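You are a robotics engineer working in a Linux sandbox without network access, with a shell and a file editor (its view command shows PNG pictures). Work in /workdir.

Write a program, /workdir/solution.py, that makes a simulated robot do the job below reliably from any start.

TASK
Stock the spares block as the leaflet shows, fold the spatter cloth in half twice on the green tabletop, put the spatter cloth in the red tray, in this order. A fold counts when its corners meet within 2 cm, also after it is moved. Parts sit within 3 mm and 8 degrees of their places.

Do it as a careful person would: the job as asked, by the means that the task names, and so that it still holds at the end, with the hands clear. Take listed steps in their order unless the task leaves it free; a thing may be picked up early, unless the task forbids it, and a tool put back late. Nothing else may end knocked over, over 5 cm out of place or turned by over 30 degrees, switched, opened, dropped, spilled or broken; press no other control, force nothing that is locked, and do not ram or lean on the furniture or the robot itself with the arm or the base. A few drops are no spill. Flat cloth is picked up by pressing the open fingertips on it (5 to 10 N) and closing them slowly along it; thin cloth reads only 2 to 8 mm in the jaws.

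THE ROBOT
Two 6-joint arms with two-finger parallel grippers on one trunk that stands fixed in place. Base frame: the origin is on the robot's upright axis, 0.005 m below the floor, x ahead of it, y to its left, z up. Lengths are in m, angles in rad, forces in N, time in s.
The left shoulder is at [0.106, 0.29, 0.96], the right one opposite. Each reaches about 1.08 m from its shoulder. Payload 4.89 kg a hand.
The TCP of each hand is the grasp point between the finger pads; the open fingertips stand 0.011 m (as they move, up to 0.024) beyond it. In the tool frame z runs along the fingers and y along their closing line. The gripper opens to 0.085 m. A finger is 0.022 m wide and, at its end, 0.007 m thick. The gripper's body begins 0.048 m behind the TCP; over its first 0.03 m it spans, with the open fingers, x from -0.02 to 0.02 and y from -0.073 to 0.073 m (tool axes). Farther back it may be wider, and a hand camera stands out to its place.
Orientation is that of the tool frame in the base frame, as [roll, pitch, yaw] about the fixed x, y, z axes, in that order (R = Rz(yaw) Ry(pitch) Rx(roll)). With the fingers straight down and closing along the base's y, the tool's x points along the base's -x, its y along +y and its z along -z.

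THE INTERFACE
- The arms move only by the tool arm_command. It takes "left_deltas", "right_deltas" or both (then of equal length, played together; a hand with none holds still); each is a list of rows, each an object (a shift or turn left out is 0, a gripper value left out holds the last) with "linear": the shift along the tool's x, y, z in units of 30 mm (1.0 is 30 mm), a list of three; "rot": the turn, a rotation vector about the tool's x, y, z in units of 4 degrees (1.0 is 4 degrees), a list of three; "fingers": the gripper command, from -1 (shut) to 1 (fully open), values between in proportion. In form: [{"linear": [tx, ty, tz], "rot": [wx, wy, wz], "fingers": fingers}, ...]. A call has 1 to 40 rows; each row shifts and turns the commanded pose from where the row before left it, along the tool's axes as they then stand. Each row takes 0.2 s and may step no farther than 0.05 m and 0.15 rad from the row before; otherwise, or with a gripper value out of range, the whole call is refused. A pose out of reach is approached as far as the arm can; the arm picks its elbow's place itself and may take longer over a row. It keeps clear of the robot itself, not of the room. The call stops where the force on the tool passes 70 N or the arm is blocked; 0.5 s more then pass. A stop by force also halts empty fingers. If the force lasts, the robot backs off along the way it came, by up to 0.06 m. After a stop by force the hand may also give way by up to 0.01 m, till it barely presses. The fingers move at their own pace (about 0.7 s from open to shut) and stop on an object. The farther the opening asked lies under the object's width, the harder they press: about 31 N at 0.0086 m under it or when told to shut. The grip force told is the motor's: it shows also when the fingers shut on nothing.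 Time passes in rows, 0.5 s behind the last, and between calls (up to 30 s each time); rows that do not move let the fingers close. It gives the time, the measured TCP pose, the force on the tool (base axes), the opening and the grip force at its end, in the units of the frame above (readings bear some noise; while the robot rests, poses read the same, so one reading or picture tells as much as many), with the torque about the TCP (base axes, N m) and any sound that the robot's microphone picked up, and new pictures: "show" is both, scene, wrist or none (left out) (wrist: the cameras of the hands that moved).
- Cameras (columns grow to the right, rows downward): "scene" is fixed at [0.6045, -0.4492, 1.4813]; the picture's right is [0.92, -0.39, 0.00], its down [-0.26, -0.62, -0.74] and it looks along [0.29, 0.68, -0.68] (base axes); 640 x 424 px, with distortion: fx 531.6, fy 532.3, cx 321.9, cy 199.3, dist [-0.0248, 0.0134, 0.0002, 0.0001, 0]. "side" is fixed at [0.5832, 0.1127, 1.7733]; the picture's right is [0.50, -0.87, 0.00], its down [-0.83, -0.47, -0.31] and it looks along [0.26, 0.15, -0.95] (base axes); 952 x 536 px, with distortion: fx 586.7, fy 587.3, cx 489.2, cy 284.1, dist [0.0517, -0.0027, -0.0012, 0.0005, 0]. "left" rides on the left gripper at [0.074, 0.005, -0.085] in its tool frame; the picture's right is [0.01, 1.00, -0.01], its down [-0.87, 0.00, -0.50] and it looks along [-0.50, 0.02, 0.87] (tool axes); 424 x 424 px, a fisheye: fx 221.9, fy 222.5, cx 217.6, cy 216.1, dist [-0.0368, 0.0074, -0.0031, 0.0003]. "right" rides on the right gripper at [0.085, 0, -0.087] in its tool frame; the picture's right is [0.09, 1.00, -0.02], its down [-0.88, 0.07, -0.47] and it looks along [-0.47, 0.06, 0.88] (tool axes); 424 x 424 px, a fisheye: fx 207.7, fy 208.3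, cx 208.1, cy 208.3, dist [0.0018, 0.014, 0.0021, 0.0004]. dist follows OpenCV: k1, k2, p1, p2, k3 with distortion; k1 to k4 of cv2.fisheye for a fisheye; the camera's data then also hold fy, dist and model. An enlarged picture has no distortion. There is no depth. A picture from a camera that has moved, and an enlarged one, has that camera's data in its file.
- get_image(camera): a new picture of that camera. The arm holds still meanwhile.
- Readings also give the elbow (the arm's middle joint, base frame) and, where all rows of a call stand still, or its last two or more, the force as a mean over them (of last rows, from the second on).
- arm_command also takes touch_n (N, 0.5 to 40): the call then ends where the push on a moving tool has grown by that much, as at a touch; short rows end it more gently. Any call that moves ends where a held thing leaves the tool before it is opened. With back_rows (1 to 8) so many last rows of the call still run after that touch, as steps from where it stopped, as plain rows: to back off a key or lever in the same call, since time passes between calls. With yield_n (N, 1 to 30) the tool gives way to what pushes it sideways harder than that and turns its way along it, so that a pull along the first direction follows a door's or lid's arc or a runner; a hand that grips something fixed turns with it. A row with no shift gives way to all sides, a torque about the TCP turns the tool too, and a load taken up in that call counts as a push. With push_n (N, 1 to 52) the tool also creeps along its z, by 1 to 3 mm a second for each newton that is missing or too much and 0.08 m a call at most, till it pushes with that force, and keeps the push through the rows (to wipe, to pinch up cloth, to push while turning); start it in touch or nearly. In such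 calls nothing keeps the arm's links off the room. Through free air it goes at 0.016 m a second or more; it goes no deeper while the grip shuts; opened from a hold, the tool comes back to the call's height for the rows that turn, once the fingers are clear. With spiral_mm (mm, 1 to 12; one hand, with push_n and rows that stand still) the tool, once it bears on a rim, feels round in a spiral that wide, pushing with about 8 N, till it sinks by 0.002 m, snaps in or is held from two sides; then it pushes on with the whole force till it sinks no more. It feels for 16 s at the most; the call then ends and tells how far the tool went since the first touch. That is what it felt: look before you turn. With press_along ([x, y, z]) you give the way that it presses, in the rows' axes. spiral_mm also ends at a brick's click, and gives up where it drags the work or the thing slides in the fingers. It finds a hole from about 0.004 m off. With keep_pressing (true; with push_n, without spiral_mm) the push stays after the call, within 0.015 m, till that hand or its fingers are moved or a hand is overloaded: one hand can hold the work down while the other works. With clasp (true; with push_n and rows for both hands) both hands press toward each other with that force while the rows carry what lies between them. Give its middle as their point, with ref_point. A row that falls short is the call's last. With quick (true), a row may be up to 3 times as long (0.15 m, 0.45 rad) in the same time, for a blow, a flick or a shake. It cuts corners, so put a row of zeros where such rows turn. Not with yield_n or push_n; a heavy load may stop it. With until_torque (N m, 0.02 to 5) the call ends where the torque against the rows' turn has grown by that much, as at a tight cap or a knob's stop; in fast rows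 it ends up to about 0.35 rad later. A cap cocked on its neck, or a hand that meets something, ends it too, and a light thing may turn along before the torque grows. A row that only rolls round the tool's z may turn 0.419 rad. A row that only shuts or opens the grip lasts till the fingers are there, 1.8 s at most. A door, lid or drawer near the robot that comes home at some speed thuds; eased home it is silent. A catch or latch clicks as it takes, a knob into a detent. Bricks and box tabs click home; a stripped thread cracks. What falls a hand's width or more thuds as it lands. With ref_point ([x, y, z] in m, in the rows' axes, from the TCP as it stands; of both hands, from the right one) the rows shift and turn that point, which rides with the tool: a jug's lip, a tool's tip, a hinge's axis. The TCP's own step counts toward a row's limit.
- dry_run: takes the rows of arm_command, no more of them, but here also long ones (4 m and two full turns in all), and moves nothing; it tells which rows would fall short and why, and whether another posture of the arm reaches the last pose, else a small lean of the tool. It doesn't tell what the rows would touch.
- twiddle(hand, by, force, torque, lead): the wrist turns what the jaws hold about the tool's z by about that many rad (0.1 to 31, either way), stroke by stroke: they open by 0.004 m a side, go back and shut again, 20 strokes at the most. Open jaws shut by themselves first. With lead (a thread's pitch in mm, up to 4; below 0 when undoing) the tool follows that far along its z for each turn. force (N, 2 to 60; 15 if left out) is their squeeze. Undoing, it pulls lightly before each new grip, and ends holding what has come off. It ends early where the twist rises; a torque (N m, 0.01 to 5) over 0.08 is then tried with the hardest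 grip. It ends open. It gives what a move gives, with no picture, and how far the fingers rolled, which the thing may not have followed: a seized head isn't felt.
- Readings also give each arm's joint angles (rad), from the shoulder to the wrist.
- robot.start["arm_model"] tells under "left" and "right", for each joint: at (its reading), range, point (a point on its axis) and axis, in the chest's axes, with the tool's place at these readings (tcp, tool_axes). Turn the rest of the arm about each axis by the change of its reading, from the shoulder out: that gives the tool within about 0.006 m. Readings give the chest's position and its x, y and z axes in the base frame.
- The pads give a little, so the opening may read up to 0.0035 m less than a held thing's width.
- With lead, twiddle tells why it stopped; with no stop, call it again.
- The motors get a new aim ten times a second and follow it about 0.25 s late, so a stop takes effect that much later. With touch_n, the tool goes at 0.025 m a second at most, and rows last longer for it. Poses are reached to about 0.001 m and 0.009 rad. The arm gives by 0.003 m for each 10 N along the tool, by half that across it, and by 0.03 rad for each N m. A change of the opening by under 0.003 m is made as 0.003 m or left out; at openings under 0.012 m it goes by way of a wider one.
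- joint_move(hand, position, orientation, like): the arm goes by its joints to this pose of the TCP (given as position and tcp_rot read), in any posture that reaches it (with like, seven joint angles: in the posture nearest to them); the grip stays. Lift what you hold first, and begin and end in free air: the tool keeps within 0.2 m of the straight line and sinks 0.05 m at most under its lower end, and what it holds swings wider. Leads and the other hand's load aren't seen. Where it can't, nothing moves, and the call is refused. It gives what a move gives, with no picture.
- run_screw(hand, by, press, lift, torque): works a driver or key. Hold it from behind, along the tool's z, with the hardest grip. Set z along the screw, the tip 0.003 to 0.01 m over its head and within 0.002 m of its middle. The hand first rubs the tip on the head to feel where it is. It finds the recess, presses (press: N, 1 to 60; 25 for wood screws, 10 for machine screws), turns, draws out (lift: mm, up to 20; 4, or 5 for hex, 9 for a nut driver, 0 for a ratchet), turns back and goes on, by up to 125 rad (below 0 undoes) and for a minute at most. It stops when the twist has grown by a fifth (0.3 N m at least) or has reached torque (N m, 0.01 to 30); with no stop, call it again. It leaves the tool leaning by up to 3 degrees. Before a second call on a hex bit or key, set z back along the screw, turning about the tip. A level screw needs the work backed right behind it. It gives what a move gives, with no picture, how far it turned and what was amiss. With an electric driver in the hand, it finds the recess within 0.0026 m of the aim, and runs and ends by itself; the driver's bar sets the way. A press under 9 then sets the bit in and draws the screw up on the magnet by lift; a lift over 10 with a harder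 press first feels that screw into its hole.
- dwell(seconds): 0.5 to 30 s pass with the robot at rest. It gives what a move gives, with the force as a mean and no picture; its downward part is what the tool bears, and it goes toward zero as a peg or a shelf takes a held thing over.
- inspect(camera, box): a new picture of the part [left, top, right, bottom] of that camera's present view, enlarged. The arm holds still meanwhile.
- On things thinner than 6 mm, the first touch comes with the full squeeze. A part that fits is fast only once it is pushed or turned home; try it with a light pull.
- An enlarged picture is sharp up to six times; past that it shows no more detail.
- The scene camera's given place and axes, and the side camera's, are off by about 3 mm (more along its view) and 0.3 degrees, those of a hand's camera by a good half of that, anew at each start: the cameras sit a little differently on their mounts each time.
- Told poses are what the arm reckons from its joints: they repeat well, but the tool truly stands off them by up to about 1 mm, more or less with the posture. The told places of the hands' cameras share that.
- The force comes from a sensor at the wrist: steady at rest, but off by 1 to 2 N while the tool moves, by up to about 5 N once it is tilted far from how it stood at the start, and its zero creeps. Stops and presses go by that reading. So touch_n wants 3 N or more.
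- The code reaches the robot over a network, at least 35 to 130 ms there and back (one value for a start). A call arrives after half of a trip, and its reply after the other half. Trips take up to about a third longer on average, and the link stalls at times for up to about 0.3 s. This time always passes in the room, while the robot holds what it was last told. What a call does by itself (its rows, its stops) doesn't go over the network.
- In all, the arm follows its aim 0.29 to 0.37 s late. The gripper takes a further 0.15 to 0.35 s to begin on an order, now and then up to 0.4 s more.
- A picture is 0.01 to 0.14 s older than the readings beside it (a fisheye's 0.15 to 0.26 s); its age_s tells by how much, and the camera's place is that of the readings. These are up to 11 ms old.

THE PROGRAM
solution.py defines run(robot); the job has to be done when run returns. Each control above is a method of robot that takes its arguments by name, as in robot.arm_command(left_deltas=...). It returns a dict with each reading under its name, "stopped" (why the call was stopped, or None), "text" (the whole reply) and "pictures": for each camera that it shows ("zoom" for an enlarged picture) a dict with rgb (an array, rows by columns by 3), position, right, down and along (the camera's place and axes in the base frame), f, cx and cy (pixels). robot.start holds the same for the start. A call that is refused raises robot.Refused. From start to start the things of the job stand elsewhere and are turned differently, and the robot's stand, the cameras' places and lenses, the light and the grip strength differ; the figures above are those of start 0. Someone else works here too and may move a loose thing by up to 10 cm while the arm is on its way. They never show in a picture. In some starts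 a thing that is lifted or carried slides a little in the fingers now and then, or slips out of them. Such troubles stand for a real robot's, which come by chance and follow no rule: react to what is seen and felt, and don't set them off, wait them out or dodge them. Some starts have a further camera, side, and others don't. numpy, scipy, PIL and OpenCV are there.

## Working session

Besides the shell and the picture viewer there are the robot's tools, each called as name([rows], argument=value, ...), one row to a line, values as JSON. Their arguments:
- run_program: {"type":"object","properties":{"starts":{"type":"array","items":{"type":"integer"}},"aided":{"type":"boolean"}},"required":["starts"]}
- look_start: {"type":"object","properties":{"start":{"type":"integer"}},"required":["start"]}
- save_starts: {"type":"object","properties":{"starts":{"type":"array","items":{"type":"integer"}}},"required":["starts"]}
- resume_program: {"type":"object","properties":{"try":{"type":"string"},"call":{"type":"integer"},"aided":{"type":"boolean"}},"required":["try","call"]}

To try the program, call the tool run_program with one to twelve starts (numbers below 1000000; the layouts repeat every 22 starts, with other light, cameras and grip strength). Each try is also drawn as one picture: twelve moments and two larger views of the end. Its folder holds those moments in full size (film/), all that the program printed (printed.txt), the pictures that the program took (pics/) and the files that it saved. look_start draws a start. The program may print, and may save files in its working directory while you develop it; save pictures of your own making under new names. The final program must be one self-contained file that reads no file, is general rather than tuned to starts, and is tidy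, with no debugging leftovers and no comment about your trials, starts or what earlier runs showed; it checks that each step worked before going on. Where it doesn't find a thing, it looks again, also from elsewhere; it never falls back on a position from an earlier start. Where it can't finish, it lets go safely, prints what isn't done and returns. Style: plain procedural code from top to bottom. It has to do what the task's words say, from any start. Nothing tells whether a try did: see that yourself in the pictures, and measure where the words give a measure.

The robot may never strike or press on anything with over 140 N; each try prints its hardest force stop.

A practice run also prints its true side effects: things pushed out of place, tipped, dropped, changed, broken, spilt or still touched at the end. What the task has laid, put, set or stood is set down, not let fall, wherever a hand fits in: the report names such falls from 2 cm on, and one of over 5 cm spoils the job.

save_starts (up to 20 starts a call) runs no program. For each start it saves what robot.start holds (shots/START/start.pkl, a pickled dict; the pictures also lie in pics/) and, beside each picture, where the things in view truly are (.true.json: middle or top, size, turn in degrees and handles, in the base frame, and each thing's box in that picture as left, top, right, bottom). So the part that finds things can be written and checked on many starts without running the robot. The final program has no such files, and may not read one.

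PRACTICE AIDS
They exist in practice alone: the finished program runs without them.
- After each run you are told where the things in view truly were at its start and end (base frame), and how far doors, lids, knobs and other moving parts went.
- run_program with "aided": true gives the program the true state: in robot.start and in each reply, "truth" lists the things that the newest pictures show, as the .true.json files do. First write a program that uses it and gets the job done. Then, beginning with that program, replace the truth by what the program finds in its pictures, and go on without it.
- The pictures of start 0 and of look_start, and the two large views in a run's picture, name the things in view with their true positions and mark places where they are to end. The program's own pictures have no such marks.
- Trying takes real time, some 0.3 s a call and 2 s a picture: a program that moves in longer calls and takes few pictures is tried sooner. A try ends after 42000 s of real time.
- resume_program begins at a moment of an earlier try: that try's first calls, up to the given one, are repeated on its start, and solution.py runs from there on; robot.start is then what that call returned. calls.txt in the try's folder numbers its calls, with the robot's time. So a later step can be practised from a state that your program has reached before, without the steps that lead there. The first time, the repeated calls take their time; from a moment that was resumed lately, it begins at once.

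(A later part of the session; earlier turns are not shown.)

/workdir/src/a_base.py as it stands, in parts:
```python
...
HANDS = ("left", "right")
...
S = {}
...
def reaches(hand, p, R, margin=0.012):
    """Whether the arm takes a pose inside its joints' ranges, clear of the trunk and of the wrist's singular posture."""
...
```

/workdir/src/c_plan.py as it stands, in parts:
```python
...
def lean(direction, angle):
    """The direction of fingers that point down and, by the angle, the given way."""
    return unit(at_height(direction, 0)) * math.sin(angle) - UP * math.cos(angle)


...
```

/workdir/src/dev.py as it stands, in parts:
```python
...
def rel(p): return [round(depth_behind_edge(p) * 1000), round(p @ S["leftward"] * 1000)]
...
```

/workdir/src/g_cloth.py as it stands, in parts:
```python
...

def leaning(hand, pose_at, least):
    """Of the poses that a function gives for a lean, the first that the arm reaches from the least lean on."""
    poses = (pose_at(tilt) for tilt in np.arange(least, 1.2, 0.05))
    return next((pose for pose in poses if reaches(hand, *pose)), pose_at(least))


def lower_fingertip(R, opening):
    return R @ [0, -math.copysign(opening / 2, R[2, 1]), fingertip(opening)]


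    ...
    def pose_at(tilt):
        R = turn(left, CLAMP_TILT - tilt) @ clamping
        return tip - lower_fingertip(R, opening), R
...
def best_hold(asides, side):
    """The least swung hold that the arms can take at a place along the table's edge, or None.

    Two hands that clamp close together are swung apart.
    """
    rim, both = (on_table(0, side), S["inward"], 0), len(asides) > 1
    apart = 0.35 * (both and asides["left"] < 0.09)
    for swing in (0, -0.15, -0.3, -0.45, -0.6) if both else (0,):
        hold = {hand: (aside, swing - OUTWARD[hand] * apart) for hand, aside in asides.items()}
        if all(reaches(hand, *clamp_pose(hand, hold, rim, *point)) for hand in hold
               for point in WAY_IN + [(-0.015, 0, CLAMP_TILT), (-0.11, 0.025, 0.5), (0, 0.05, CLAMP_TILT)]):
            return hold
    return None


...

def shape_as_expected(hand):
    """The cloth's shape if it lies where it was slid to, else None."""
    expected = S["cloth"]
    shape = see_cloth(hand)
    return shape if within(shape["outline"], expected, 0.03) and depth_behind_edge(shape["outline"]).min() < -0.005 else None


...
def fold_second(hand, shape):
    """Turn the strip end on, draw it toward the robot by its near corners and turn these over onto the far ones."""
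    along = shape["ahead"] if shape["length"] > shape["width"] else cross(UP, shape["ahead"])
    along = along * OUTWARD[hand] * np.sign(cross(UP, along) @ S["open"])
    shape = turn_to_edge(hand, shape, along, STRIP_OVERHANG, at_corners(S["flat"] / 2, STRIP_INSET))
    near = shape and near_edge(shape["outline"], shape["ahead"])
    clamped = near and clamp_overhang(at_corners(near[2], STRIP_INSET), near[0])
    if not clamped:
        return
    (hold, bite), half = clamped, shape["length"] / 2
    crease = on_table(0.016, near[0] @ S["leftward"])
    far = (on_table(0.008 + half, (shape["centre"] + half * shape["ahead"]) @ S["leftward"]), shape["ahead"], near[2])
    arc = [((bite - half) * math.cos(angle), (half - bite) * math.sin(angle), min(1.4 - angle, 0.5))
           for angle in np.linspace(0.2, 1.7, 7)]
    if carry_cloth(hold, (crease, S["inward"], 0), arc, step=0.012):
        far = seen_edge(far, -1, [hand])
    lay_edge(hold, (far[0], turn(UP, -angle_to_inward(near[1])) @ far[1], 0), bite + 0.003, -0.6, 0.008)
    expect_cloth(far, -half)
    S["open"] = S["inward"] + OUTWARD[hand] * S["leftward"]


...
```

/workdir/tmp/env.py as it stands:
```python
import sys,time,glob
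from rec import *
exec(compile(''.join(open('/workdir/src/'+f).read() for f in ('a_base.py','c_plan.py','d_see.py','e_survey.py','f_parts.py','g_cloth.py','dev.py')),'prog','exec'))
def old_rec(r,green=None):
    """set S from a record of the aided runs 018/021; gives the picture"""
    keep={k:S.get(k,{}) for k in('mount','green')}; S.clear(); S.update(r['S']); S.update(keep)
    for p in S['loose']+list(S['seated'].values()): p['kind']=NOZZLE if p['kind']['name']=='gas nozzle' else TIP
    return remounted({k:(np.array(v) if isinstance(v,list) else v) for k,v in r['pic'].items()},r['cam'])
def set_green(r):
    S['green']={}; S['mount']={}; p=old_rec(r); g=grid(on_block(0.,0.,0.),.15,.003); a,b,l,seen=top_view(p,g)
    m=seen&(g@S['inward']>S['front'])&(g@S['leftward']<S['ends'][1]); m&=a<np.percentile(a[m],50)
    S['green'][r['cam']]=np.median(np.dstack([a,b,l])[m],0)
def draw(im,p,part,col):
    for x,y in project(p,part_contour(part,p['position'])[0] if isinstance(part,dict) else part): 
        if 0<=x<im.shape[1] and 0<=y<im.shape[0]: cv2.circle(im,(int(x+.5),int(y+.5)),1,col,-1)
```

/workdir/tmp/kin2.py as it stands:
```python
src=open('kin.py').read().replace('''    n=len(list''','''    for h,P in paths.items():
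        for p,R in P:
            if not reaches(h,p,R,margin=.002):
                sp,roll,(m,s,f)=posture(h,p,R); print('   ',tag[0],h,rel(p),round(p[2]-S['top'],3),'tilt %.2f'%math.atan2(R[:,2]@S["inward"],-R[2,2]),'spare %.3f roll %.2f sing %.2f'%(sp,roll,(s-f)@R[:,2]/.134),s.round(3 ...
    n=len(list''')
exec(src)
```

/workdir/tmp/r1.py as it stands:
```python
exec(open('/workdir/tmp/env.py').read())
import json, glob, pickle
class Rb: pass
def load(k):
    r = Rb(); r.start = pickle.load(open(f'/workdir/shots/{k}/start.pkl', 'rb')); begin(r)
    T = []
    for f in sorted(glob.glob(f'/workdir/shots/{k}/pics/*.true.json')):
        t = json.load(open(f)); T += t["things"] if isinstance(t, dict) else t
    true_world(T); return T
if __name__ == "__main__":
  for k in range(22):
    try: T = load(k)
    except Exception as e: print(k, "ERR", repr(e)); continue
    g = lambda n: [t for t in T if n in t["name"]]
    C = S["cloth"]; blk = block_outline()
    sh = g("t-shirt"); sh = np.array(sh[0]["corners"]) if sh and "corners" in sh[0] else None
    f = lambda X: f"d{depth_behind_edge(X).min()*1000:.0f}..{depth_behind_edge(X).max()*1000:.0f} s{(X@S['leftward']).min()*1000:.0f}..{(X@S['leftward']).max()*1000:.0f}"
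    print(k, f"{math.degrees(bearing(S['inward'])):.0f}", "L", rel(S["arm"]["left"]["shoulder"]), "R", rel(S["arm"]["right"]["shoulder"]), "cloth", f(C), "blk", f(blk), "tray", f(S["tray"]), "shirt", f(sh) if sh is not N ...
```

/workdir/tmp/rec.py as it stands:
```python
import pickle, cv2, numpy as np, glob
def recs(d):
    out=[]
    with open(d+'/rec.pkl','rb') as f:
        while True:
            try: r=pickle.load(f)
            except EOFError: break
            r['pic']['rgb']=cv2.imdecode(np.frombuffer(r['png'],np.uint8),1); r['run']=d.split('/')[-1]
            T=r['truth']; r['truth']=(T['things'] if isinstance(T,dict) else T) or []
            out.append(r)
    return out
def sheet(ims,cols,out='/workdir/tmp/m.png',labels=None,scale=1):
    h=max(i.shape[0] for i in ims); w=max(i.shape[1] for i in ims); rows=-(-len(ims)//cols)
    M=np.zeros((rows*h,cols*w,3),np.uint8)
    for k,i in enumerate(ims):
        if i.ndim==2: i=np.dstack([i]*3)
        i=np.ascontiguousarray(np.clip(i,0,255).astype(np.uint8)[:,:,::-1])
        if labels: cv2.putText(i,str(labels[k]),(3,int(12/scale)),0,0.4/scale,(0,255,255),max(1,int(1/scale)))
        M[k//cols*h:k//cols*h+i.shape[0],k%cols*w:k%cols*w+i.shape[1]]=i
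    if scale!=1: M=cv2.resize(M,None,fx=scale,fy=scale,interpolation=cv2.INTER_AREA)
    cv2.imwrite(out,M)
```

```bash
cd /workdir && python - <<'E'
def sub(f,a,b):
    t=open(f).read(); assert t.count(a)==1,(f,a,t.count(a)); open(f,'w').write(t.replace(a,b))
g='src/g_cloth.py'
sub(g,'''def leaning(hand, pose_at, least):
    """Of the poses that a function gives for a lean, the first that the arm reaches from the least lean on."""
    poses = (pose_at(tilt) for tilt in np.arange(least, 1.2, 0.05))
    return next((pose for pose in poses if reaches(hand, *pose)), pose_at(least))
''','''def leaning(hand, pose_at, wanted):
    """Of the poses that a function gives for a lean, the one within reach that is nearest to the wanted lean."""
    poses = (pose_at(wanted + change) for change in sorted(np.linspace(-0.4, 1.4, 37), key=abs))
    return next((pose for pose in poses if reaches(hand, *pose)), pose_at(wanted))
''')
sub(g,'min(1.4 - angle, 0.5))','0.6 - 0.55 * angle)')
E
cd tmp; python kin.py | grep ":"; cd ..; ./mk dev2 xf
```

```text
2 r [206, 92] go_high/slide_clo/fold_firs:l1 [118 -0.15] [138 -0.35] fold_seco:r3 [138 0.00]
5 r [243, 62] go_high/slide_clo/fold_firs:l1 [87 -0.45] clamp_ove/clamp_ove/fold_seco:r2 [97 -0.65] fold_seco:r5 [97 0.00]
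8 l [248, 153] go_high/slide_clo/fold_firs:r1 [159 0.00] [158 -0.35] [158 0.00]
9 r [221, 174] [181 -0.15] [201 -0.35] fold_seco:r5 [201 0.00]
10 r [219, 190] go_high/slide_clo/fold_firs:l1 [198 0.00] [198 -0.35] [198 0.00]
12 r [239, 213] go_high/slide_clo/fold_firs:l1 [217 0.00] [217 -0.35] [217 0.00]
14 r [226, 150] [173 0.00] [173 -0.35] fold_seco:r2 [173 0.00]
20 r [193, 120] [160 0.00] [170 -0.35] fold_seco:r3 [170 0.00]
21 r [285, 214] [206 -0.15] [226 -0.35] fold_seco:r4 [226 0.00]
```

```bash
cd /workdir/tmp; python kin2.py 9 21 5 20
```

```text
    fold_second right [-111, 145] 0.046 tilt 0.66 spare 0.608 roll -0.83 sing -0.43 [ 0.201 -0.222  0.91 ]
    fold_second right [-107, 145] 0.051 tilt 0.55 spare 0.616 roll -0.85 sing -0.31 [ 0.213 -0.235  0.932]
    fold_second right [-104, 145] 0.057 tilt 0.44 spare 0.618 roll -0.88 sing -0.19 [ 0.227 -0.248  0.953]
    fold_second right [-100, 145] 0.063 tilt 0.33 spare 0.616 roll -0.90 sing -0.08 [ 0.242 -0.261  0.974]
    fold_second right [-96, 145] 0.068 tilt 0.23 spare 0.608 roll -0.93 sing 0.02 [ 0.258 -0.274  0.993]
9 r [221, 174] [181 -0.15] [201 -0.35] fold_seco:r5 [201 0.00]
    fold_second right [-109, 169] 0.048 tilt 0.56 spare 0.608 roll -0.78 sing -0.35 [ 0.217 -0.231  0.926]
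    fold_second right [-105, 169] 0.054 tilt 0.45 spare 0.612 roll -0.81 sing -0.23 [ 0.23  -0.245  0.948]
    fold_second right [-100, 169] 0.061 tilt 0.34 spare 0.612 roll -0.84 sing -0.11 [ 0.245 -0.26   0.969]
    fold_second right [-96, 169] 0.067 tilt 0.23 spare 0.606 roll -0.87 sing 0.00 [ 0.26  -0.274  0.988]
21 r [285, 214] [206 -0.15] [226 -0.35] fold_seco:r4 [226 0.00]
    go_high left [121, 154] 0.166 tilt 0.35 spare 0.001 roll -0.18 sing -0.06 [ 0.523 -0.251  1.099]
    clamp_overhang right [-43, 48] 0.114 tilt 0.80 spare 0.604 roll -0.91 sing -0.54 [ 0.244 -0.248  0.967]
    clamp_overhang right [-48, 48] 0.085 tilt 0.90 spare 0.600 roll -0.91 sing -0.62 [ 0.233 -0.239  0.914]
    fold_second right [-59, 47] 0.027 tilt 0.72 spare 0.601 roll -0.93 sing -0.49 [ 0.238 -0.249  0.898]
    fold_second right [-69, 47] 0.031 tilt 0.62 spare 0.608 roll -0.91 sing -0.42 [ 0.242 -0.254  0.924]
    fold_second right [-78, 47] 0.035 tilt 0.52 spare 0.610 roll -0.89 sing -0.34 [ 0.246 -0.259  0.947]
    fold_second right [-88, 47] 0.039 tilt 0.42 spare 0.609 roll -0.88 sing -0.27 [ 0.253 -0.264  0.968]
    fold_second right [-98, 47] 0.043 tilt 0.33 spare 0.604 roll -0.86 sing -0.20 [ 0.259 -0.269  0.986]
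5 r [243, 62] go_high/slide_clo/fold_firs:l1 [87 -0.45] clamp_ove/clamp_ove/fold_seco:r2 [97 -0.65] fold_seco:r5 [97 0.00]
    fold_second right [-75, 114] 0.034 tilt 0.52 spare 0.601 roll -1.08 sing -0.16 [ 0.254 -0.26   0.924]
    fold_second right [-85, 114] 0.038 tilt 0.43 spare 0.603 roll -1.05 sing -0.10 [ 0.257 -0.263  0.943]
    fold_second right [-95, 114] 0.042 tilt 0.35 spare 0.602 roll -1.02 sing -0.04 [ 0.262 -0.267  0.961]
20 r [193, 120] [160 0.00] [170 -0.35] fold_seco:r3 [170 0.00]
```

```bash
cd /workdir && sed -i 's/(-0.11, 0.025, 0.5), (0, 0.05, CLAMP_TILT)\]/(-0.11, 0.025, 0.5), (-0.02, 0.13, CLAMP_TILT)]/' src/g_cloth.py && cd tmp; python kin2.py 9 21 5 20 2 14 15; cd ..; ./mk dev2 xf
```

```text
    fold_second right [-107, 155] 0.053 tilt 0.50 spare 0.605 roll -0.83 sing -0.27 [ 0.227 -0.234  0.943]
    fold_second right [-101, 155] 0.063 tilt 0.39 spare 0.605 roll -0.85 sing -0.15 [ 0.243 -0.249  0.969]
9 r [221, 174] [181 -0.15] [211 -0.35] fold_seco:r2 [211 0.00]
    fold_second right [-109, 169] 0.048 tilt 0.56 spare 0.608 roll -0.78 sing -0.35 [ 0.217 -0.231  0.926]
    fold_second right [-105, 169] 0.054 tilt 0.45 spare 0.612 roll -0.81 sing -0.23 [ 0.23  -0.245  0.948]
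    fold_second right [-100, 169] 0.061 tilt 0.34 spare 0.612 roll -0.84 sing -0.11 [ 0.245 -0.26   0.969]
    fold_second right [-96, 169] 0.067 tilt 0.23 spare 0.606 roll -0.87 sing 0.00 [ 0.26  -0.274  0.988]
21 r [285, 214] [206 -0.15] [226 -0.35] fold_seco:r4 [226 0.00]
    go_high left [121, 154] 0.166 tilt 0.35 spare 0.001 roll -0.18 sing -0.06 [ 0.523 -0.251  1.099]
5 r [243, 62] go_high/slide_clo/fold_firs:l1 [87 -0.45] [117 -0.65] [117 0.00]
    fold_second right [-75, 114] 0.034 tilt 0.52 spare 0.601 roll -1.08 sing -0.16 [ 0.254 -0.26   0.924]
    fold_second right [-85, 114] 0.038 tilt 0.43 spare 0.603 roll -1.05 sing -0.10 [ 0.257 -0.263  0.943]
    fold_second right [-95, 114] 0.042 tilt 0.35 spare 0.602 roll -1.02 sing -0.04 [ 0.262 -0.267  0.961]
20 r [193, 120] [170 0.00] [170 -0.35] fold_seco:r3 [170 0.00]
    go_high left [103, 199] 0.164 tilt 0.10 spare -0.002 roll 0.00 sing 0.00 [ 0.586 -0.199  1.129]
2 r [206, 92] go_high/slide_clo/fold_firs:l1 [118 -0.15] [148 -0.35] [148 0.00]
    fold_second right [-85, 117] 0.038 tilt 0.43 spare 0.601 roll -1.04 sing -0.11 [ 0.257 -0.26   0.936]
    fold_second right [-94, 117] 0.042 tilt 0.35 spare 0.600 roll -1.01 sing -0.04 [ 0.261 -0.264  0.954]
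14 r [226, 150] [173 0.00] [173 -0.35] fold_seco:r2 [173 0.00]
15 r [245, 72] [130 -0.45] [170 -0.65] [170 0.00]
```

run_program(starts=[103,93,90,109,101,97], aided=true)

```text
start 103: the program ran to its end; ended at 510 s after 250 calls; force stops 0; side effects: none; picture: runs/047_start103/film.png
truly, at the start (base frame, m): spares block middle [0.782, -0.24, 0.769], turned -135.0 degrees; gas nozzle middle [0.772, -0.102, 0.772], turned 69.0 degrees; contact tip middle [0.664, -0.277, 0.752], turned 39.0 degrees; gas nozzle middle [0.64, -0.229, 0.772], turned -41.0 degrees; contact tip middle [0.615, -0.279, 0.752], turned 35.0 degrees; gas nozzle middle [0.725, -0.141, 0.772], turned 77.0 degrees; contact tip middle [0.703, -0.33, 0.752], turned 47.0 degrees; gas nozzle middle [0.891, -0.177, 0.772], turned -92.0 degrees; contact tip middle [0.653, -0.357, 0.752], turned 45.0 degrees; spatter cloth middle [0.622, -0.539, 0.748], its own corners [[0.63, -0.338, 0.747], [0.42, -0.52, 0.748], [0.625, -0.731, 0.747], [0.807, -0.567, 0.747]], 97% lying open; green tabletop top [0.412, -0.887, 0.746], turned -136.0 degrees; red tray top [0.921, -0.366, 0.75], turned -130.0 degrees; blue work t-shirt middle [0.263, -0.776, 0.769], its own corners (two of the hem, then the upper outer ends) [[0.456, -0.692, 0.748], [0.302, -0.734, 0.748], [0.319, -0.883, 0.759], [0.406, -0.743, 0.762]], the middle of its top edge [0.157, -0.9, 0.787], 23% lying open; water bottle middle [0.8, 0.128, 0.882], turned -147.0 degrees
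truly, at the end (base frame, m): spares block middle [0.782, -0.24, 0.769], turned -135.0 degrees; gas nozzle middle [0.812, -0.241, 0.795], turned 99.0 degrees; contact tip middle [0.782, -0.211, 0.78], turned 45.0 degrees; gas nozzle middle [0.752, -0.298, 0.795], turned -14.0 degrees; contact tip middle [0.724, -0.269, 0.78], turned 46.0 degrees; gas nozzle middle [0.782, -0.27, 0.795], turned 114.0 degrees; contact tip middle [0.812, -0.182, 0.78], turned 15.0 degrees; gas nozzle middle [0.841, -0.211, 0.795], turned -106.0 degrees; contact tip middle [0.753, -0.24, 0.78], turned 45.0 degrees; spatter cloth middle [0.911, -0.359, 0.755], its own corners [[0.824, -0.391, 0.751], [0.829, -0.365, 0.754], [0.832, -0.37, 0.751], [0.821, -0.386, 0.752]], 27% lying open; green tabletop top [0.412, -0.887, 0.746], turned -136.0 degrees; red tray top [0.921, -0.366, 0.75], turned -130.0 degrees

start 93: the program ran to its end; ended at 573 s after 257 calls; force stops 0; side effects: none; picture: runs/047_start93/film.png
truly, at the start (base frame, m): spares block middle [0.815, -0.185, 0.763], turned -122.0 degrees; gas nozzle middle [0.789, -0.11, 0.765], turned 91.0 degrees; contact tip middle [0.711, -0.198, 0.746], turned 51.0 degrees; gas nozzle middle [0.618, -0.265, 0.765], turned -103.0 degrees; contact tip middle [0.67, -0.249, 0.746], turned 45.0 degrees; gas nozzle middle [0.732, -0.149, 0.765], turned 32.0 degrees; contact tip middle [0.738, -0.267, 0.746], turned 60.0 degrees; gas nozzle middle [0.584, -0.312, 0.765], turned -107.0 degrees; contact tip middle [0.737, -0.34, 0.746], turned 65.0 degrees; spatter cloth middle [0.688, -0.517, 0.742], its own corners [[0.649, -0.318, 0.741], [0.488, -0.546, 0.742], [0.736, -0.702, 0.741], [0.875,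 -0.5, 0.741]], 97% lying open; green tabletop top [0.519, -0.874, 0.74], turned -131.0 degrees; red tray top [0.951, -0.359, 0.744], turned -126.0 degrees; blue work t-shirt middle [0.36, -0.778, 0.763], its own corners (two of the hem, then the upper outer ends) [[0.545, -0.676, 0.742], [0.396, -0.732, 0.741], [0.426, -0.878, 0.753], [0.5, -0.731, 0.756]], the middle of its top edge [0.266, -0.911, 0.781], 23% lying open
truly, at the end (base frame, m): spares block middle [0.813, -0.186, 0.763], turned -123.0 degrees; gas nozzle middle [0.863, -0.147, 0.788], turned 143.0 degrees; contact tip middle [0.784, -0.191, 0.773], turned 45.0 degrees; gas nozzle middle [0.819, -0.213, 0.788], turned -68.0 degrees; contact tip middle [0.762, -0.225, 0.773], turned 46.0 degrees; gas nozzle middle [0.841, -0.181, 0.788], turned 67.0 degrees; contact tip middle [0.829, -0.124, 0.773], turned 31.0 degrees; gas nozzle middle [0.796, -0.248, 0.788], turned -69.0 degrees; contact tip middle [0.806, -0.158, 0.773], turned 45.0 degrees; spatter cloth middle [0.937, -0.359, 0.75], its own corners [[0.853, -0.395, 0.745], [0.851, -0.367, 0.748], [0.854, -0.37, 0.746], [0.85, -0.378, 0.75]], 26% lying open; green tabletop top [0.519, -0.874, 0.74], turned -131.0 degrees; red tray top [0.951, -0.359, 0.744], turned -126.0 degrees; round frame foot middle [0.701, 0.438, 0.761], turned 10.0 degrees

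start 90: the program ran to its end; ended at 510 s after 252 calls; force stops 0; side effects: none; picture: runs/047_start90/film.png
truly, at the start (base frame, m): spares block middle [0.831, -0.123, 0.756], turned -128.0 degrees; gas nozzle middle [0.589, -0.283, 0.759], turned -60.0 degrees; contact tip middle [0.715, -0.18, 0.739], turned 61.0 degrees; gas nozzle middle [0.776, -0.064, 0.759], turned -110.0 degrees; contact tip middle [0.688, -0.205, 0.739], turned 43.0 degrees; gas nozzle middle [0.828, -0.01, 0.759], turned 2.0 degrees; contact tip middle [0.762, -0.225, 0.739], turned 40.0 degrees; gas nozzle middle [0.734, -0.132, 0.759], turned 159.0 degrees; contact tip middle [0.752, -0.295, 0.739], turned 43.0 degrees; spatter cloth middle [0.696, -0.425, 0.735], its own corners [[0.673, -0.226, 0.734], [0.494, -0.437, 0.736], [0.729, -0.614, 0.734], [0.883, -0.421, 0.734]], 97% lying open; green tabletop top [0.562, -0.831, 0.734], turned -128.0 degrees; red tray top [0.971, -0.263, 0.738], turned -135.0 degrees; short steel tube middle [0.713, 0.196, 0.794], turned -109.0 degrees; water bottle middle [0.911, 0.138, 0.869], turned 82.0 degrees; blue work t-shirt middle [0.399, -0.742, 0.756], its own corners (two of the hem, then the upper outer ends) [[0.579, -0.632, 0.735], [0.433, -0.695, 0.735], [0.469, -0.839, 0.746], [0.536, -0.689, 0.75]], the middle of its top edge [0.311, -0.879, 0.774], 23% lying open
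truly, at the end (base frame, m): spares block middle [0.831, -0.123, 0.756], turned -128.0 degrees; gas nozzle middle [0.808, -0.184, 0.782], turned -16.0 degrees; contact tip middle [0.827, -0.094, 0.767], turned 46.0 degrees; gas nozzle middle [0.834, -0.151, 0.782], turned -51.0 degrees; contact tip middle [0.777, -0.159, 0.767], turned 45.0 degrees; gas nozzle middle [0.859, -0.12, 0.782], turned 75.0 degrees; contact tip middle [0.853, -0.062, 0.767], turned -29.0 degrees; gas nozzle middle [0.884, -0.087, 0.782], turned -141.0 degrees; contact tip middle [0.802, -0.126, 0.767], turned 45.0 degrees; spatter cloth middle [0.963, -0.259, 0.744], its own corners [[0.879, -0.28, 0.744], [0.872, -0.266, 0.742], [0.875, -0.266, 0.74], [0.878, -0.259, 0.748]], 26% lying open; green tabletop top [0.562, -0.831, 0.734], turned -128.0 degrees; red tray top [0.971, -0.263, 0.738], turned -135.0 degrees; round frame foot middle [0.667, 0.486, 0.753], turned 18.0 degrees

start 109: the program ran to its end; ended at 562 s after 270 calls; force stops 0; side effects: none; picture: runs/047_start109/film.png
truly, at the start (base frame, m): spares block middle [0.836, -0.181, 0.755], turned -157.0 degrees; gas nozzle middle [0.841, -0.101, 0.757], turned -178.0 degrees; contact tip middle [0.743, -0.232, 0.738], turned 34.0 degrees; gas nozzle middle [0.699, -0.195, 0.757], turned -89.0 degrees; contact tip middle [0.687, -0.25, 0.738], turned 32.0 degrees; gas nozzle middle [0.903, -0.068, 0.757], turned -58.0 degrees; contact tip middle [0.808, -0.277, 0.738], turned 31.0 degrees; gas nozzle middle [0.992, -0.159, 0.757], turned -89.0 degrees; contact tip middle [0.748, -0.311, 0.738], turned 66.0 degrees; spatter cloth middle [0.721, -0.525, 0.733], its own corners [[0.735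, -0.324, 0.733], [0.52, -0.501, 0.734], [0.719, -0.717, 0.733], [0.905, -0.558, 0.733]], 98% lying open; green tabletop top [0.462, -0.828, 0.732], turned -140.0 degrees; red tray top [0.963, -0.398, 0.736], turned -129.0 degrees; blue work t-shirt middle [0.321, -0.707, 0.754], its own corners (two of the hem, then the upper outer ends) [[0.521, -0.637, 0.733], [0.364, -0.668, 0.733], [0.369, -0.817, 0.744], [0.467, -0.684, 0.748]], the middle of its top edge [0.207, -0.822, 0.773], 23% lying open
truly, at the end (base frame, m): spares block middle [0.836, -0.181, 0.755], turned -157.0 degrees; gas nozzle middle [0.863, -0.193, 0.78], turned -99.0 degrees; contact tip middle [0.847, -0.154, 0.765], turned 16.0 degrees; gas nozzle middle [0.826, -0.208, 0.78], turned -74.0 degrees; contact tip middle [0.772, -0.186, 0.765], turned 16.0 degrees; gas nozzle middle [0.789, -0.223, 0.78], turned -52.0 degrees; contact tip middle [0.885, -0.138, 0.765], turned 33.0 degrees; gas nozzle middle [0.901, -0.176, 0.78], turned -74.0 degrees; contact tip middle [0.81, -0.17, 0.765], turned 15.0 degrees; spatter cloth middle [0.949, -0.395, 0.739], its own corners [[0.861, -0.416, 0.739], [0.859, -0.409, 0.739], [0.867, -0.413, 0.737], [0.864, -0.409, 0.744]], 26% lying open; green tabletop top [0.462, -0.828, 0.732], turned -140.0 degrees; red tray top [0.963, -0.398, 0.736], turned -129.0 degrees

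start 101: the program ran to its end; ended at 549 s after 267 calls; force stops 0; side effects: none; picture: runs/047_start101/film.png
truly, at the start (base frame, m): spares block middle [0.728, 0.44, 0.768], turned -98.0 degrees; gas nozzle middle [0.624, 0.36, 0.771], turned 45.0 degrees; contact tip middle [0.666, 0.316, 0.75], turned 98.0 degrees; gas nozzle middle [0.652, 0.521, 0.771], turned 32.0 degrees; contact tip middle [0.655, 0.279, 0.75], turned 80.0 degrees; gas nozzle middle [0.645, 0.394, 0.771], turned -112.0 degrees; contact tip middle [0.731, 0.322, 0.75], turned 87.0 degrees; gas nozzle middle [0.612, 0.214, 0.771], turned 41.0 degrees; contact tip middle [0.825, 0.28, 0.75], turned 57.0 degrees; spatter cloth middle [0.8, 0.077, 0.746], its own corners [[0.654, 0.216, 0.745], [0.654, -0.062, 0.746], [0.947, -0.046, 0.745], [0.943, 0.197, 0.745]], 96% lying open; green tabletop top [0.927, -0.293, 0.744], turned -90.0 degrees; red tray top [0.947, 0.425, 0.748], turned -90.0 degrees; blue work t-shirt middle [0.744, -0.323, 0.767], its own corners (two of the hem, then the upper outer ends) [[0.818, -0.125, 0.745], [0.741, -0.265, 0.745], [0.859, -0.356, 0.756], [0.819, -0.197, 0.76]], the middle of its top edge [0.759, -0.485, 0.785], 23% lying open; water bottle middle [0.811, 0.75, 0.88], turned -6.0 degrees; flanged bronze bush middle [0.556, 0.825, 0.757], turned -33.0 degrees; flanged bronze bush middle [0.478, 0.825, 0.757], turned 51.0 degrees
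truly, at the end (base frame, m): spares block middle [0.728, 0.44, 0.768], turned -98.0 degrees; gas nozzle middle [0.746, 0.416, 0.795], turned 97.0 degrees; contact tip middle [0.703, 0.422, 0.78], turned 105.0 degrees; gas nozzle middle [0.753, 0.459, 0.795], turned 32.0 degrees; contact tip middle [0.698, 0.379, 0.78], turned 120.0 degrees; gas nozzle middle [0.759, 0.501, 0.795], turned 127.0 degrees; contact tip middle [0.715, 0.507, 0.78], turned 135.0 degrees; gas nozzle middle [0.74, 0.373, 0.795], turned 115.0 degrees; contact tip middle [0.709, 0.464, 0.78], turned 120.0 degrees; spatter cloth middle [0.938, 0.413, 0.753], its own corners [[0.87, 0.351, 0.751], [0.872, 0.356, 0.753], [0.876, 0.358, 0.755], [0.875, 0.352, 0.749]], 26% lying open; green tabletop top [0.927, -0.293, 0.744], turned -90.0 degrees; red tray top [0.947, 0.425, 0.748], turned -90.0 degrees

start 97: the program ran to its end; ended at 529 s after 262 calls; force stops 0; side effects: none; picture: runs/047_start97/film.png
truly, at the start (base frame, m): spares block middle [0.9, -0.182, 0.76], turned -134.0 degrees; gas nozzle middle [0.821, -0.109, 0.762], turned 23.0 degrees; contact tip middle [0.731, -0.196, 0.742], turned 43.0 degrees; gas nozzle middle [0.85, -0.063, 0.762], turned -108.0 degrees; contact tip middle [0.717, -0.257, 0.742], turned 46.0 degrees; gas nozzle middle [0.677, -0.228, 0.762], turned -113.0 degrees; contact tip middle [0.806, -0.259, 0.742], turned 46.0 degrees; gas nozzle middle [0.779, -0.188, 0.762], turned -153.0 degrees; contact tip middle [0.77, -0.327, 0.742], turned 48.0 degrees; spatter cloth middle [0.677, -0.47, 0.737], its own corners [[0.688, -0.268, 0.737], [0.475, -0.448, 0.738], [0.677, -0.661, 0.737], [0.861, -0.499, 0.737]],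 97% lying open; green tabletop top [0.492, -0.818, 0.736], turned -137.0 degrees; red tray top [0.955, -0.365, 0.74], turned -136.0 degrees; blue work t-shirt middle [0.346, -0.704, 0.758], its own corners (two of the hem, then the upper outer ends) [[0.541, -0.624, 0.737], [0.386, -0.663, 0.737], [0.399, -0.811, 0.748], [0.49, -0.674, 0.752]], the middle of its top edge [0.237, -0.824, 0.777], 23% lying open
truly, at the end (base frame, m): spares block middle [0.899, -0.184, 0.76], turned -134.0 degrees; gas nozzle middle [0.928, -0.182, 0.787], turned 20.0 degrees; contact tip middle [0.869, -0.184, 0.771], turned 44.0 degrees; gas nozzle middle [0.899, -0.213, 0.787], turned -106.0 degrees; contact tip middle [0.839, -0.215, 0.771], turned 44.0 degrees; gas nozzle middle [0.87, -0.243, 0.787], turned -82.0 degrees; contact tip middle [0.928, -0.123, 0.771], turned 47.0 degrees; gas nozzle middle [0.959, -0.153, 0.787], turned -144.0 degrees; contact tip middle [0.898, -0.154, 0.771], turned 45.0 degrees; spatter cloth middle [0.938, -0.362, 0.743], its own corners [[0.848, -0.373, 0.744], [0.85, -0.363, 0.742], [0.858, -0.376, 0.742], [0.853, -0.362, 0.748]], 25% lying open; green tabletop top [0.492, -0.818, 0.736], turned -137.0 degrees; red tray top [0.955, -0.365, 0.74], turned -136.0 degrees
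```

```bash
cd /workdir; for d in runs/047_start{103,93,90}; do echo == $d; grep -v "peek\|survey (\| go (\|hover_over" $d/log.txt | sed 's/see_cloth (\w*) -> //; s/ open [0-9.]*//' | cut -c1-190; cat $d/printed.txt; done; cd tmp; SK=3 R=0.16 python r4.py ../runs/047_*; cat r4.py
```

```text
== runs/047_start103
158 288 [248, 72]@-3.2 305x278 f0.95 TRUE [[107,221,2],[93,-56,2],[387,-54,1],[393,191,1]] top 27 GAP 288 293 max 392
166 314 [248, 70]@-2.6 304x279 f0.95 TRUE [[106,217,2],[91,-60,2],[384,-59,1],[392,185,1]] top 27 GAP 288 293 max 392
177 340 [129, 128]@0.2 305x282 f0.96 TRUE [[-21,268,-5],[-21,-10,-3],[269,2,1],[266,253,1]] top 23 GAP 288 291 max 394
182 clamp [-19, 129] -> ('(0.1069,-0.4500)', '0.0114') TRUE [[-17,266,20],[-22,-8,7],[263,-2,1],[263,253,1]] top 21 GAP 281 285 max 387 w 2.0 2.0 g 34 35
  seen_edge [30, 128] [51, 140] -5.7 0.2738 TRUE [[122,266,118],[110,-10,110],[39,5,6],[62,271,1]] top 118
194 382 [118, 132]@-4.8 151x283 f0.97 TRUE [[65,278,4],[37,3,5],[41,6,3],[67,270,1]] top 14 GAP 9 5 max 277
204 404 [116, 158]@-1.8 284x151 f0.97 TRUE [[-26,97,3],[250,89,6],[245,92,3],[-20,101,0]] top 14 GAP 8 6 max 275
209 clamp [-22, 167] -> ('(0.0463,-0.6500)', '0.0121') TRUE [[-26,99,16],[241,88,5],[241,94,3],[-21,102,10]] top 17 GAP 9 6 max 268 w 2.7 2.7 g 35 35
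  seen_edge [150, 154] [139, 167] -4.0 0.1406 TRUE [[41,97,145],[134,95,5],[133,101,3],[38,101,141]] top 145
219 442 [94, 165]@-7.0 150x156 f0.93 TRUE [[150,99,1],[133,93,5],[132,99,3],[146,94,8]] top 23 GAP 10 7 max 19
229 467 [65, 168]@-41.6 158x147 f0.95 TRUE [[-27,155,-8],[-20,178,4],[-15,174,1],[-28,161,-1]] top 21 GAP 9 7 max 27
234 clamp [-28, 166] -> ('(0,0.0000)', '0.0250') TRUE [[-29,152,17],[-20,178,12],[-16,174,9],[-33,157,20]] top 21 GAP 7 6 max 28 w 21.5 7.3 g 0 4
  SHORT 244 3 (0.0270,0.0080,0.4500)
249 507 [321, 403]@15.6 162x150 f0.97 TRUE [[279,320,5],[264,341,8],[270,340,5],[273,321,6]] top 28 GAP 6 7 max 27
== runs/047_start93
164 346 [249, 60]@5.5 307x280 f0.96 TRUE [[88,186,1],[116,-92,2],[405,-47,1],[378,197,1]] top 26 GAP 290 293 max 394
172 374 [247, 56]@5.0 306x279 f0.96 TRUE [[86,182,1],[113,-96,2],[403,-52,1],[376,192,1]] top 26 GAP 290 293 max 394
183 400 [130, 84]@0.5 308x283 f0.95 TRUE [[-19,222,-3],[-20,-57,-2],[272,-42,1],[268,208,1]] top 23 GAP 287 291 max 393
188 clamp [-20, 82] -> ('(0.1076,-0.4500)', '0.0123') TRUE [[-17,220,19],[-22,-54,7],[261,-48,1],[263,207,1]] top 20 GAP 281 283 max 387 w 2.0 2.0 g 43 43
  SHORT 189 3 (0,0.3106,0)
  seen_edge [30, 83] [51, 89] -1.8 0.2753 TRUE [[121,222,116],[109,-53,111],[46,-44,6],[57,221,1]] top 117
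200 443 [118, 86]@-1.6 151x286 f0.97 TRUE [[56,229,3],[44,-46,6],[48,-45,3],[59,222,1]] top 12 GAP 8 5 max 275
210 465 [115, 114]@-1.0 287x152 f0.97 TRUE [[-27,50,3],[250,45,5],[247,49,3],[-20,55,-1]] top 12 GAP 9 5 max 277
215 clamp [-24, 117] -> ('(0.0447,-0.6500)', '0.0142') TRUE [[-27,52,16],[238,41,5],[240,50,3],[-20,55,10]] top 19 GAP 9 9 max 267 w 2.8 2.8 g 38 43
  seen_edge [151, 112] [137, 124] -1.4 0.1374 TRUE [[39,50,145],[133,53,5],[134,60,3],[35,53,139]] top 145
  SHORT 220 3 (-0.0242,0.0140,-0.6000)
225 502 [91, 127]@-4.3 146x156 f0.93 TRUE [[150,65,5],[137,52,5],[139,60,3],[136,56,20]] top 26 GAP 23 8 max 23
236 528 [59, 132]@-43.5 158x145 f0.96 TRUE [[-31,119,-7],[-29,145,4],[-24,139,1],[-29,138,7]] top 27 GAP 24 9 max 28
241 clamp [-31, 133] -> ('(0,0.0000)', '0.0275') TRUE [[-37,115,24],[-31,145,24],[-27,139,19],[-37,133,30]] top 30 GAP 19 9 max 31 w 21.6 4.3 g 0 43
  SHORT 242 4 (0.0500,0.2648,0.2000)
  SHORT 251 3 (0.0295,0.0080,0.4500)
256 569 [334, 342]@11.8 160x149 f0.95 TRUE [[291,257,5],[271,277,8],[276,277,6],[278,268,10]] top 29 GAP 18 5 max 28
== runs/047_start90
160 293 [206, 93]@-1.9 305x276 f0.96 TRUE [[62,240,4],[52,-38,3],[345,-31,1],[346,216,1]] top 26 GAP 286 293 max 392
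168 319 [206, 95]@-1.3 306x277 f0.95 TRUE [[62,239,4],[53,-38,3],[345,-32,1],[347,215,1]] top 26 GAP 286 293 max 392
179 342 [128, 122]@0.7 307x283 f0.95 TRUE [[-22,261,1],[-22,-18,-2],[269,-4,1],[265,247,1]] top 24 GAP 287 291 max 393
184 clamp [-21, 118] -> ('(0.1062,-0.1500)', '0.0163') TRUE [[-18,260,19],[-20,-18,11],[265,-6,1],[263,247,1]] top 23 GAP 281 286 max 389 w 2.0 2.0 g 30 30
  SHORT 185 3 (0,0.3057,0)
  seen_edge [30, 118] [38, 133] -3.8 0.2725 TRUE [[122,262,122],[112,-18,116],[28,2,7],[50,263,2]] top 122
196 385 [106, 129]@-3.8 152x285 f0.96 TRUE [[56,275,6],[31,-1,7],[32,1,5],[50,263,2]] top 18 GAP 14 3 max 277
206 407 [115, 147]@-0.3 286x152 f0.96 TRUE [[-27,90,5],[250,84,7],[248,85,5],[-17,84,1]] top 18 GAP 13 3 max 278
211 clamp [-26, 153] -> ('(0.0416,-0.3500)', '0.0196') TRUE [[-25,91,21],[245,84,7],[244,86,5],[-14,85,14]] top 26 GAP 15 3 max 271 w 3.2 3.2 g 30 30
  seen_edge [151, 147] [139, 159] -0.4 0.1312 TRUE [[43,90,142],[137,89,6],[136,92,4],[40,84,132]] top 145
221 444 [76, 158]@-5.1 143x159 f0.94 TRUE [[142,99,6],[132,87,6],[131,91,3],[128,87,9]] top 31 GAP 18 5 max 18
231 468 [61, 160]@-38.8 159x145 f0.95 TRUE [[-28,140,5],[-31,156,5],[-26,154,3],[-28,159,9]] top 30 GAP 19 5 max 19
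236 clamp [-31, 154] -> ('(0,0.0000)', '0.0276') TRUE [[-26,139,21],[-28,155,21],[-25,154,16],[-28,159,23]] top 32 GAP 20 6 max 20 w 22.4 6.0 g 0 9
251 506 [314, 395]@-2.1 160x149 f0.95 TRUE [[258,323,11],[244,330,9],[247,332,7],[245,339,15]] top 36 GAP 21 4 max 21
# top views of the cloth pictures of runs: r4.py dirs...
exec(open('/workdir/tmp/env.py').read())
import os
ims=[];lab=[]
R0=float(os.environ.get("R",0.13)); SK=int(os.environ.get("SK",0))
for d in sys.argv[1:]:
    last=None;k=0
    for r in recs(d):
        if "see_cloth" in r["tags"]:
            S["green"]=r["S"]["green"]; S["mount"]=r["S"]["mount"]; p=old_rec(r)
            t=[t for t in r["truth"] if t["name"]=="spatter cloth"]
            if not t: continue
            C=np.array(t[0]["own_corners"])
            if last is not None and np.abs(C-last).max()<0.003: continue
            last=C; k+=1
            if k<=SK: continue
            c=at_height(np.array(t[0]["corners"]).mean(0),S["top"]+0.004)
            s=np.arange(R0,-R0,-R0/150)
            g=c+s[:,None,None]*S["inward"]+s[None,:,None]*S["leftward"]
            im=sample(p,p["rgb"],g).copy()
            for i,q in enumerate(C):
                e=p["position"]; q=e+(q-e)*(c[2]-e[2])/(q[2]-e[2])
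                cv2.circle(im,(int((R0-(q-c)@S["leftward"])/R0*150),int((R0-(q-c)@S["inward"])/R0*150)),2,[(255,0,0),(0,255,0),(0,0,255),(255,0,255)][i],-1)
            ims.append(im); lab.append(f"{d[-7:]} {r['n']}")
sheet(ims,int(os.environ.get("C",5)),labels=lab,scale=float(os.environ.get("Z",.7)))
```

View /workdir/tmp/m.png

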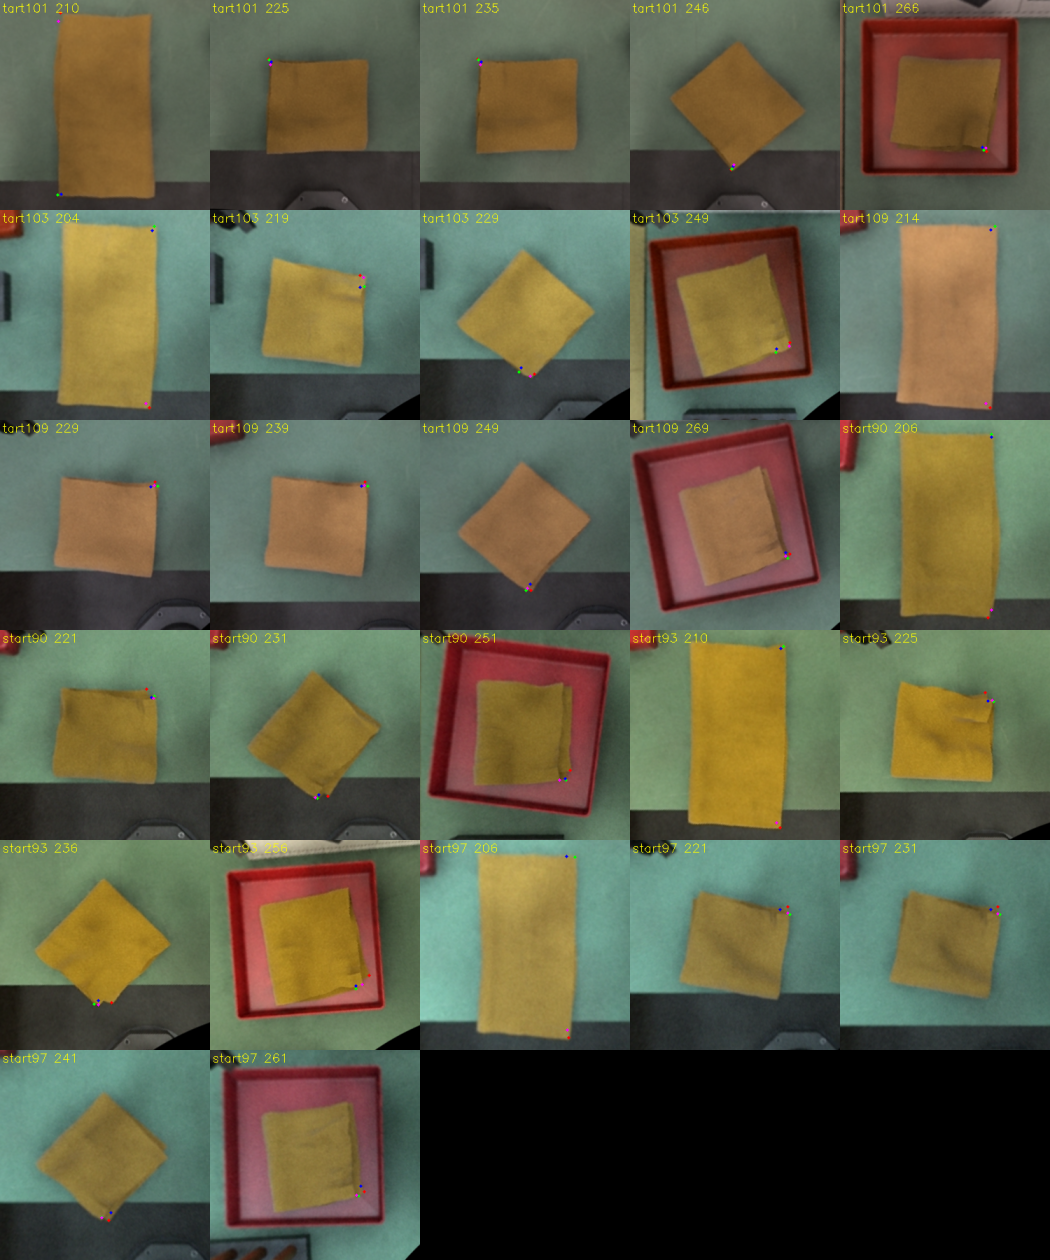

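```bash
cd /workdir/tmp; cat > r12.py <<'E'
# r12.py tag dirs: fingertip places and true corners at each picture of a stage
exec(open('/workdir/tmp/env.py').read())
for d in sys.argv[2:]:
    print('==',d); on=False
    for r in recs(d):
        if sys.argv[1] in r["tags"] and ("peek" in r["tags"] or "shape_as_expected" in r["tags"]) or (on and "see_cloth" in r["tags"] and sys.argv[1] not in r["tags"]):
            on=sys.argv[1] in r["tags"]
            S["green"]=r["S"]["green"]; S["mount"]=r["S"]["mount"]; p=old_rec(r); o=''
            for h in HANDS if "peek" in r["tags"] else ():
                q,R=S["pose"][h]; t=q+lower_fingertip(R,S["width"][h])
                o+=f"{h[0]}{rel(t)+[round((t[2]-S['top'])*1000)]} t{math.atan2(R[:,2]@S['inward'],-R[2,2]):.2f} w{S['width'][h]*1000:.0f} "
            t=[t for t in r["truth"] if t["name"]=="spatter cloth"]
            if t: o+=' C'+str([rel(np.array(c))+[round((c[2]-S['top'])*1000)] for c in t[0]["own_corners"]])+' O'+str([rel(np.array(c)) for c in t[0]["corners"]])*("peek" not in r["tags"])
            print(r['n'],o.replace(', ',','))
E
python r12.py fold_second ../runs/047_*; cat r6.py; H=1 python r6.py fold_second ../runs/047_start{103,93,90,101}
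```

```text
== ../runs/047_start101
210  C[[256,152,4],[-21,156,5],[-21,151,2],[245,156,1]] O[[-22,10],[251,20],[256,152],[-21,156]]
217 l[33,130,127] t-0.36 w2 r[33,34,127] t-0.37 w3  C[[142,151,4],[42,157,141],[40,152,142],[134,148,1]] O
221 l[114,125,14] t-0.62 w2 r[116,30,14] t-0.64 w3  C[[142,151,6],[126,152,25],[125,147,27],[134,148,1]] O
225  C[[139,151,3],[138,150,4],[134,146,6],[131,148,1]] O[[3,8],[136,8],[139,151],[0,153]]
== ../runs/047_start103
204  C[[-26,97,3],[250,89,6],[245,92,3],[-20,101,0]] O[[250,89],[256,232],[-17,239],[-26,97]]
211 l[32,212,129] t-0.10 w2 r[34,120,127] t-0.33 w2  C[[41,97,145],[134,95,5],[133,101,3],[38,101,141]] O
215 l[122,216,16] t0.20 w2 r[111,125,14] t-0.60 w3  C[[118,100,29],[136,95,5],[136,101,1],[116,104,27]] O
219  C[[150,99,1],[133,93,5],[132,99,3],[146,94,8]] O[[146,94],[172,228],[27,246],[13,103]]
== ../runs/047_start109
214  C[[-26,166,0],[253,159,3],[248,165,1],[-19,173,-1]] O[[-26,166],[253,159],[256,306],[-13,311]]
221 l[30,286,129] t0.03 w3 r[34,192,128] t-0.36 w3  C[[43,166,145],[135,168,4],[134,179,2],[39,172,141]] O
225 l[117,290,13] t0.34 w3 r[110,196,13] t-0.61 w3  C[[121,169,27],[131,167,4],[130,177,1],[118,176,25]] O
229  C[[135,171,4],[129,166,3],[128,176,1],[129,172,8]] O[[135,171],[140,314],[8,323],[-7,178]]
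== ../runs/047_start90
206  C[[-27,90,5],[250,84,7],[248,85,5],[-17,84,1]] O[[-27,90],[250,84],[252,226],[-21,221]]
213 l[31,193,122] t-0.11 w3 r[33,111,121] t-0.37 w3  C[[43,90,142],[137,89,6],[136,92,4],[40,84,132]] O
217 l[109,200,15] t0.07 w3 r[110,118,13] t-0.63 w3  C[[125,98,30],[134,87,5],[132,90,1],[120,91,22]] O
221  C[[142,99,6],[132,87,6],[131,91,3],[128,87,9]] O[[132,87],[145,231],[12,237],[3,91]]
== ../runs/047_start93
210  C[[-27,50,3],[250,45,5],[247,49,3],[-20,55,-1]] O[[-27,50],[250,45],[255,187],[-18,193]]
217 l[31,161,126] t-0.10 w2 r[32,72,127] t-0.35 w2  C[[39,50,145],[133,53,5],[134,60,3],[35,53,139]] O
221 l[113,170,17] t0.21 w2 r[111,82,15] t-0.61 w2  C[[120,60,31],[141,55,7],[142,63,4],[116,63,26]] O
225  C[[150,65,5],[137,52,5],[139,60,3],[136,56,20]] O[[137,52],[165,189],[26,203],[18,59]]
== ../runs/047_start97
206  C[[-27,142,0],[251,133,2],[252,146,1],[-15,145,0]] O[[-27,142],[251,133],[253,278],[-14,283]]
213 l[32,259,129] t-0.02 w2 r[34,167,126] t-0.37 w2  C[[44,143,145],[131,130,3],[137,145,2],[39,145,136]] O
217 l[126,249,13] t0.29 w2 r[106,162,14] t-0.56 w2  C[[115,135,29],[121,130,4],[128,144,3],[110,137,22]] O
221  C[[130,132,3],[119,129,1],[127,143,1],[121,132,7]] O[[130,132],[144,276],[19,292],[-4,149]]
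# peeks: r6.py tag dirs...
from rec import *
import sys,os
ims=[];lab=[]
for d in sys.argv[2:]:
    for r in recs(d):
        if (("peek" in r["tags"] and "present_view" not in r["tags"]) or (os.environ.get("H") and "seen_edge" in r["tags"])) and sys.argv[1] in r["tags"]:
            ims.append(r["pic"]["rgb"]); lab.append(f"{d[-7:]} {r['n']}")
sheet(ims,int(os.environ.get("C",4)),labels=lab,scale=float(os.environ.get("Z",.6)))
```

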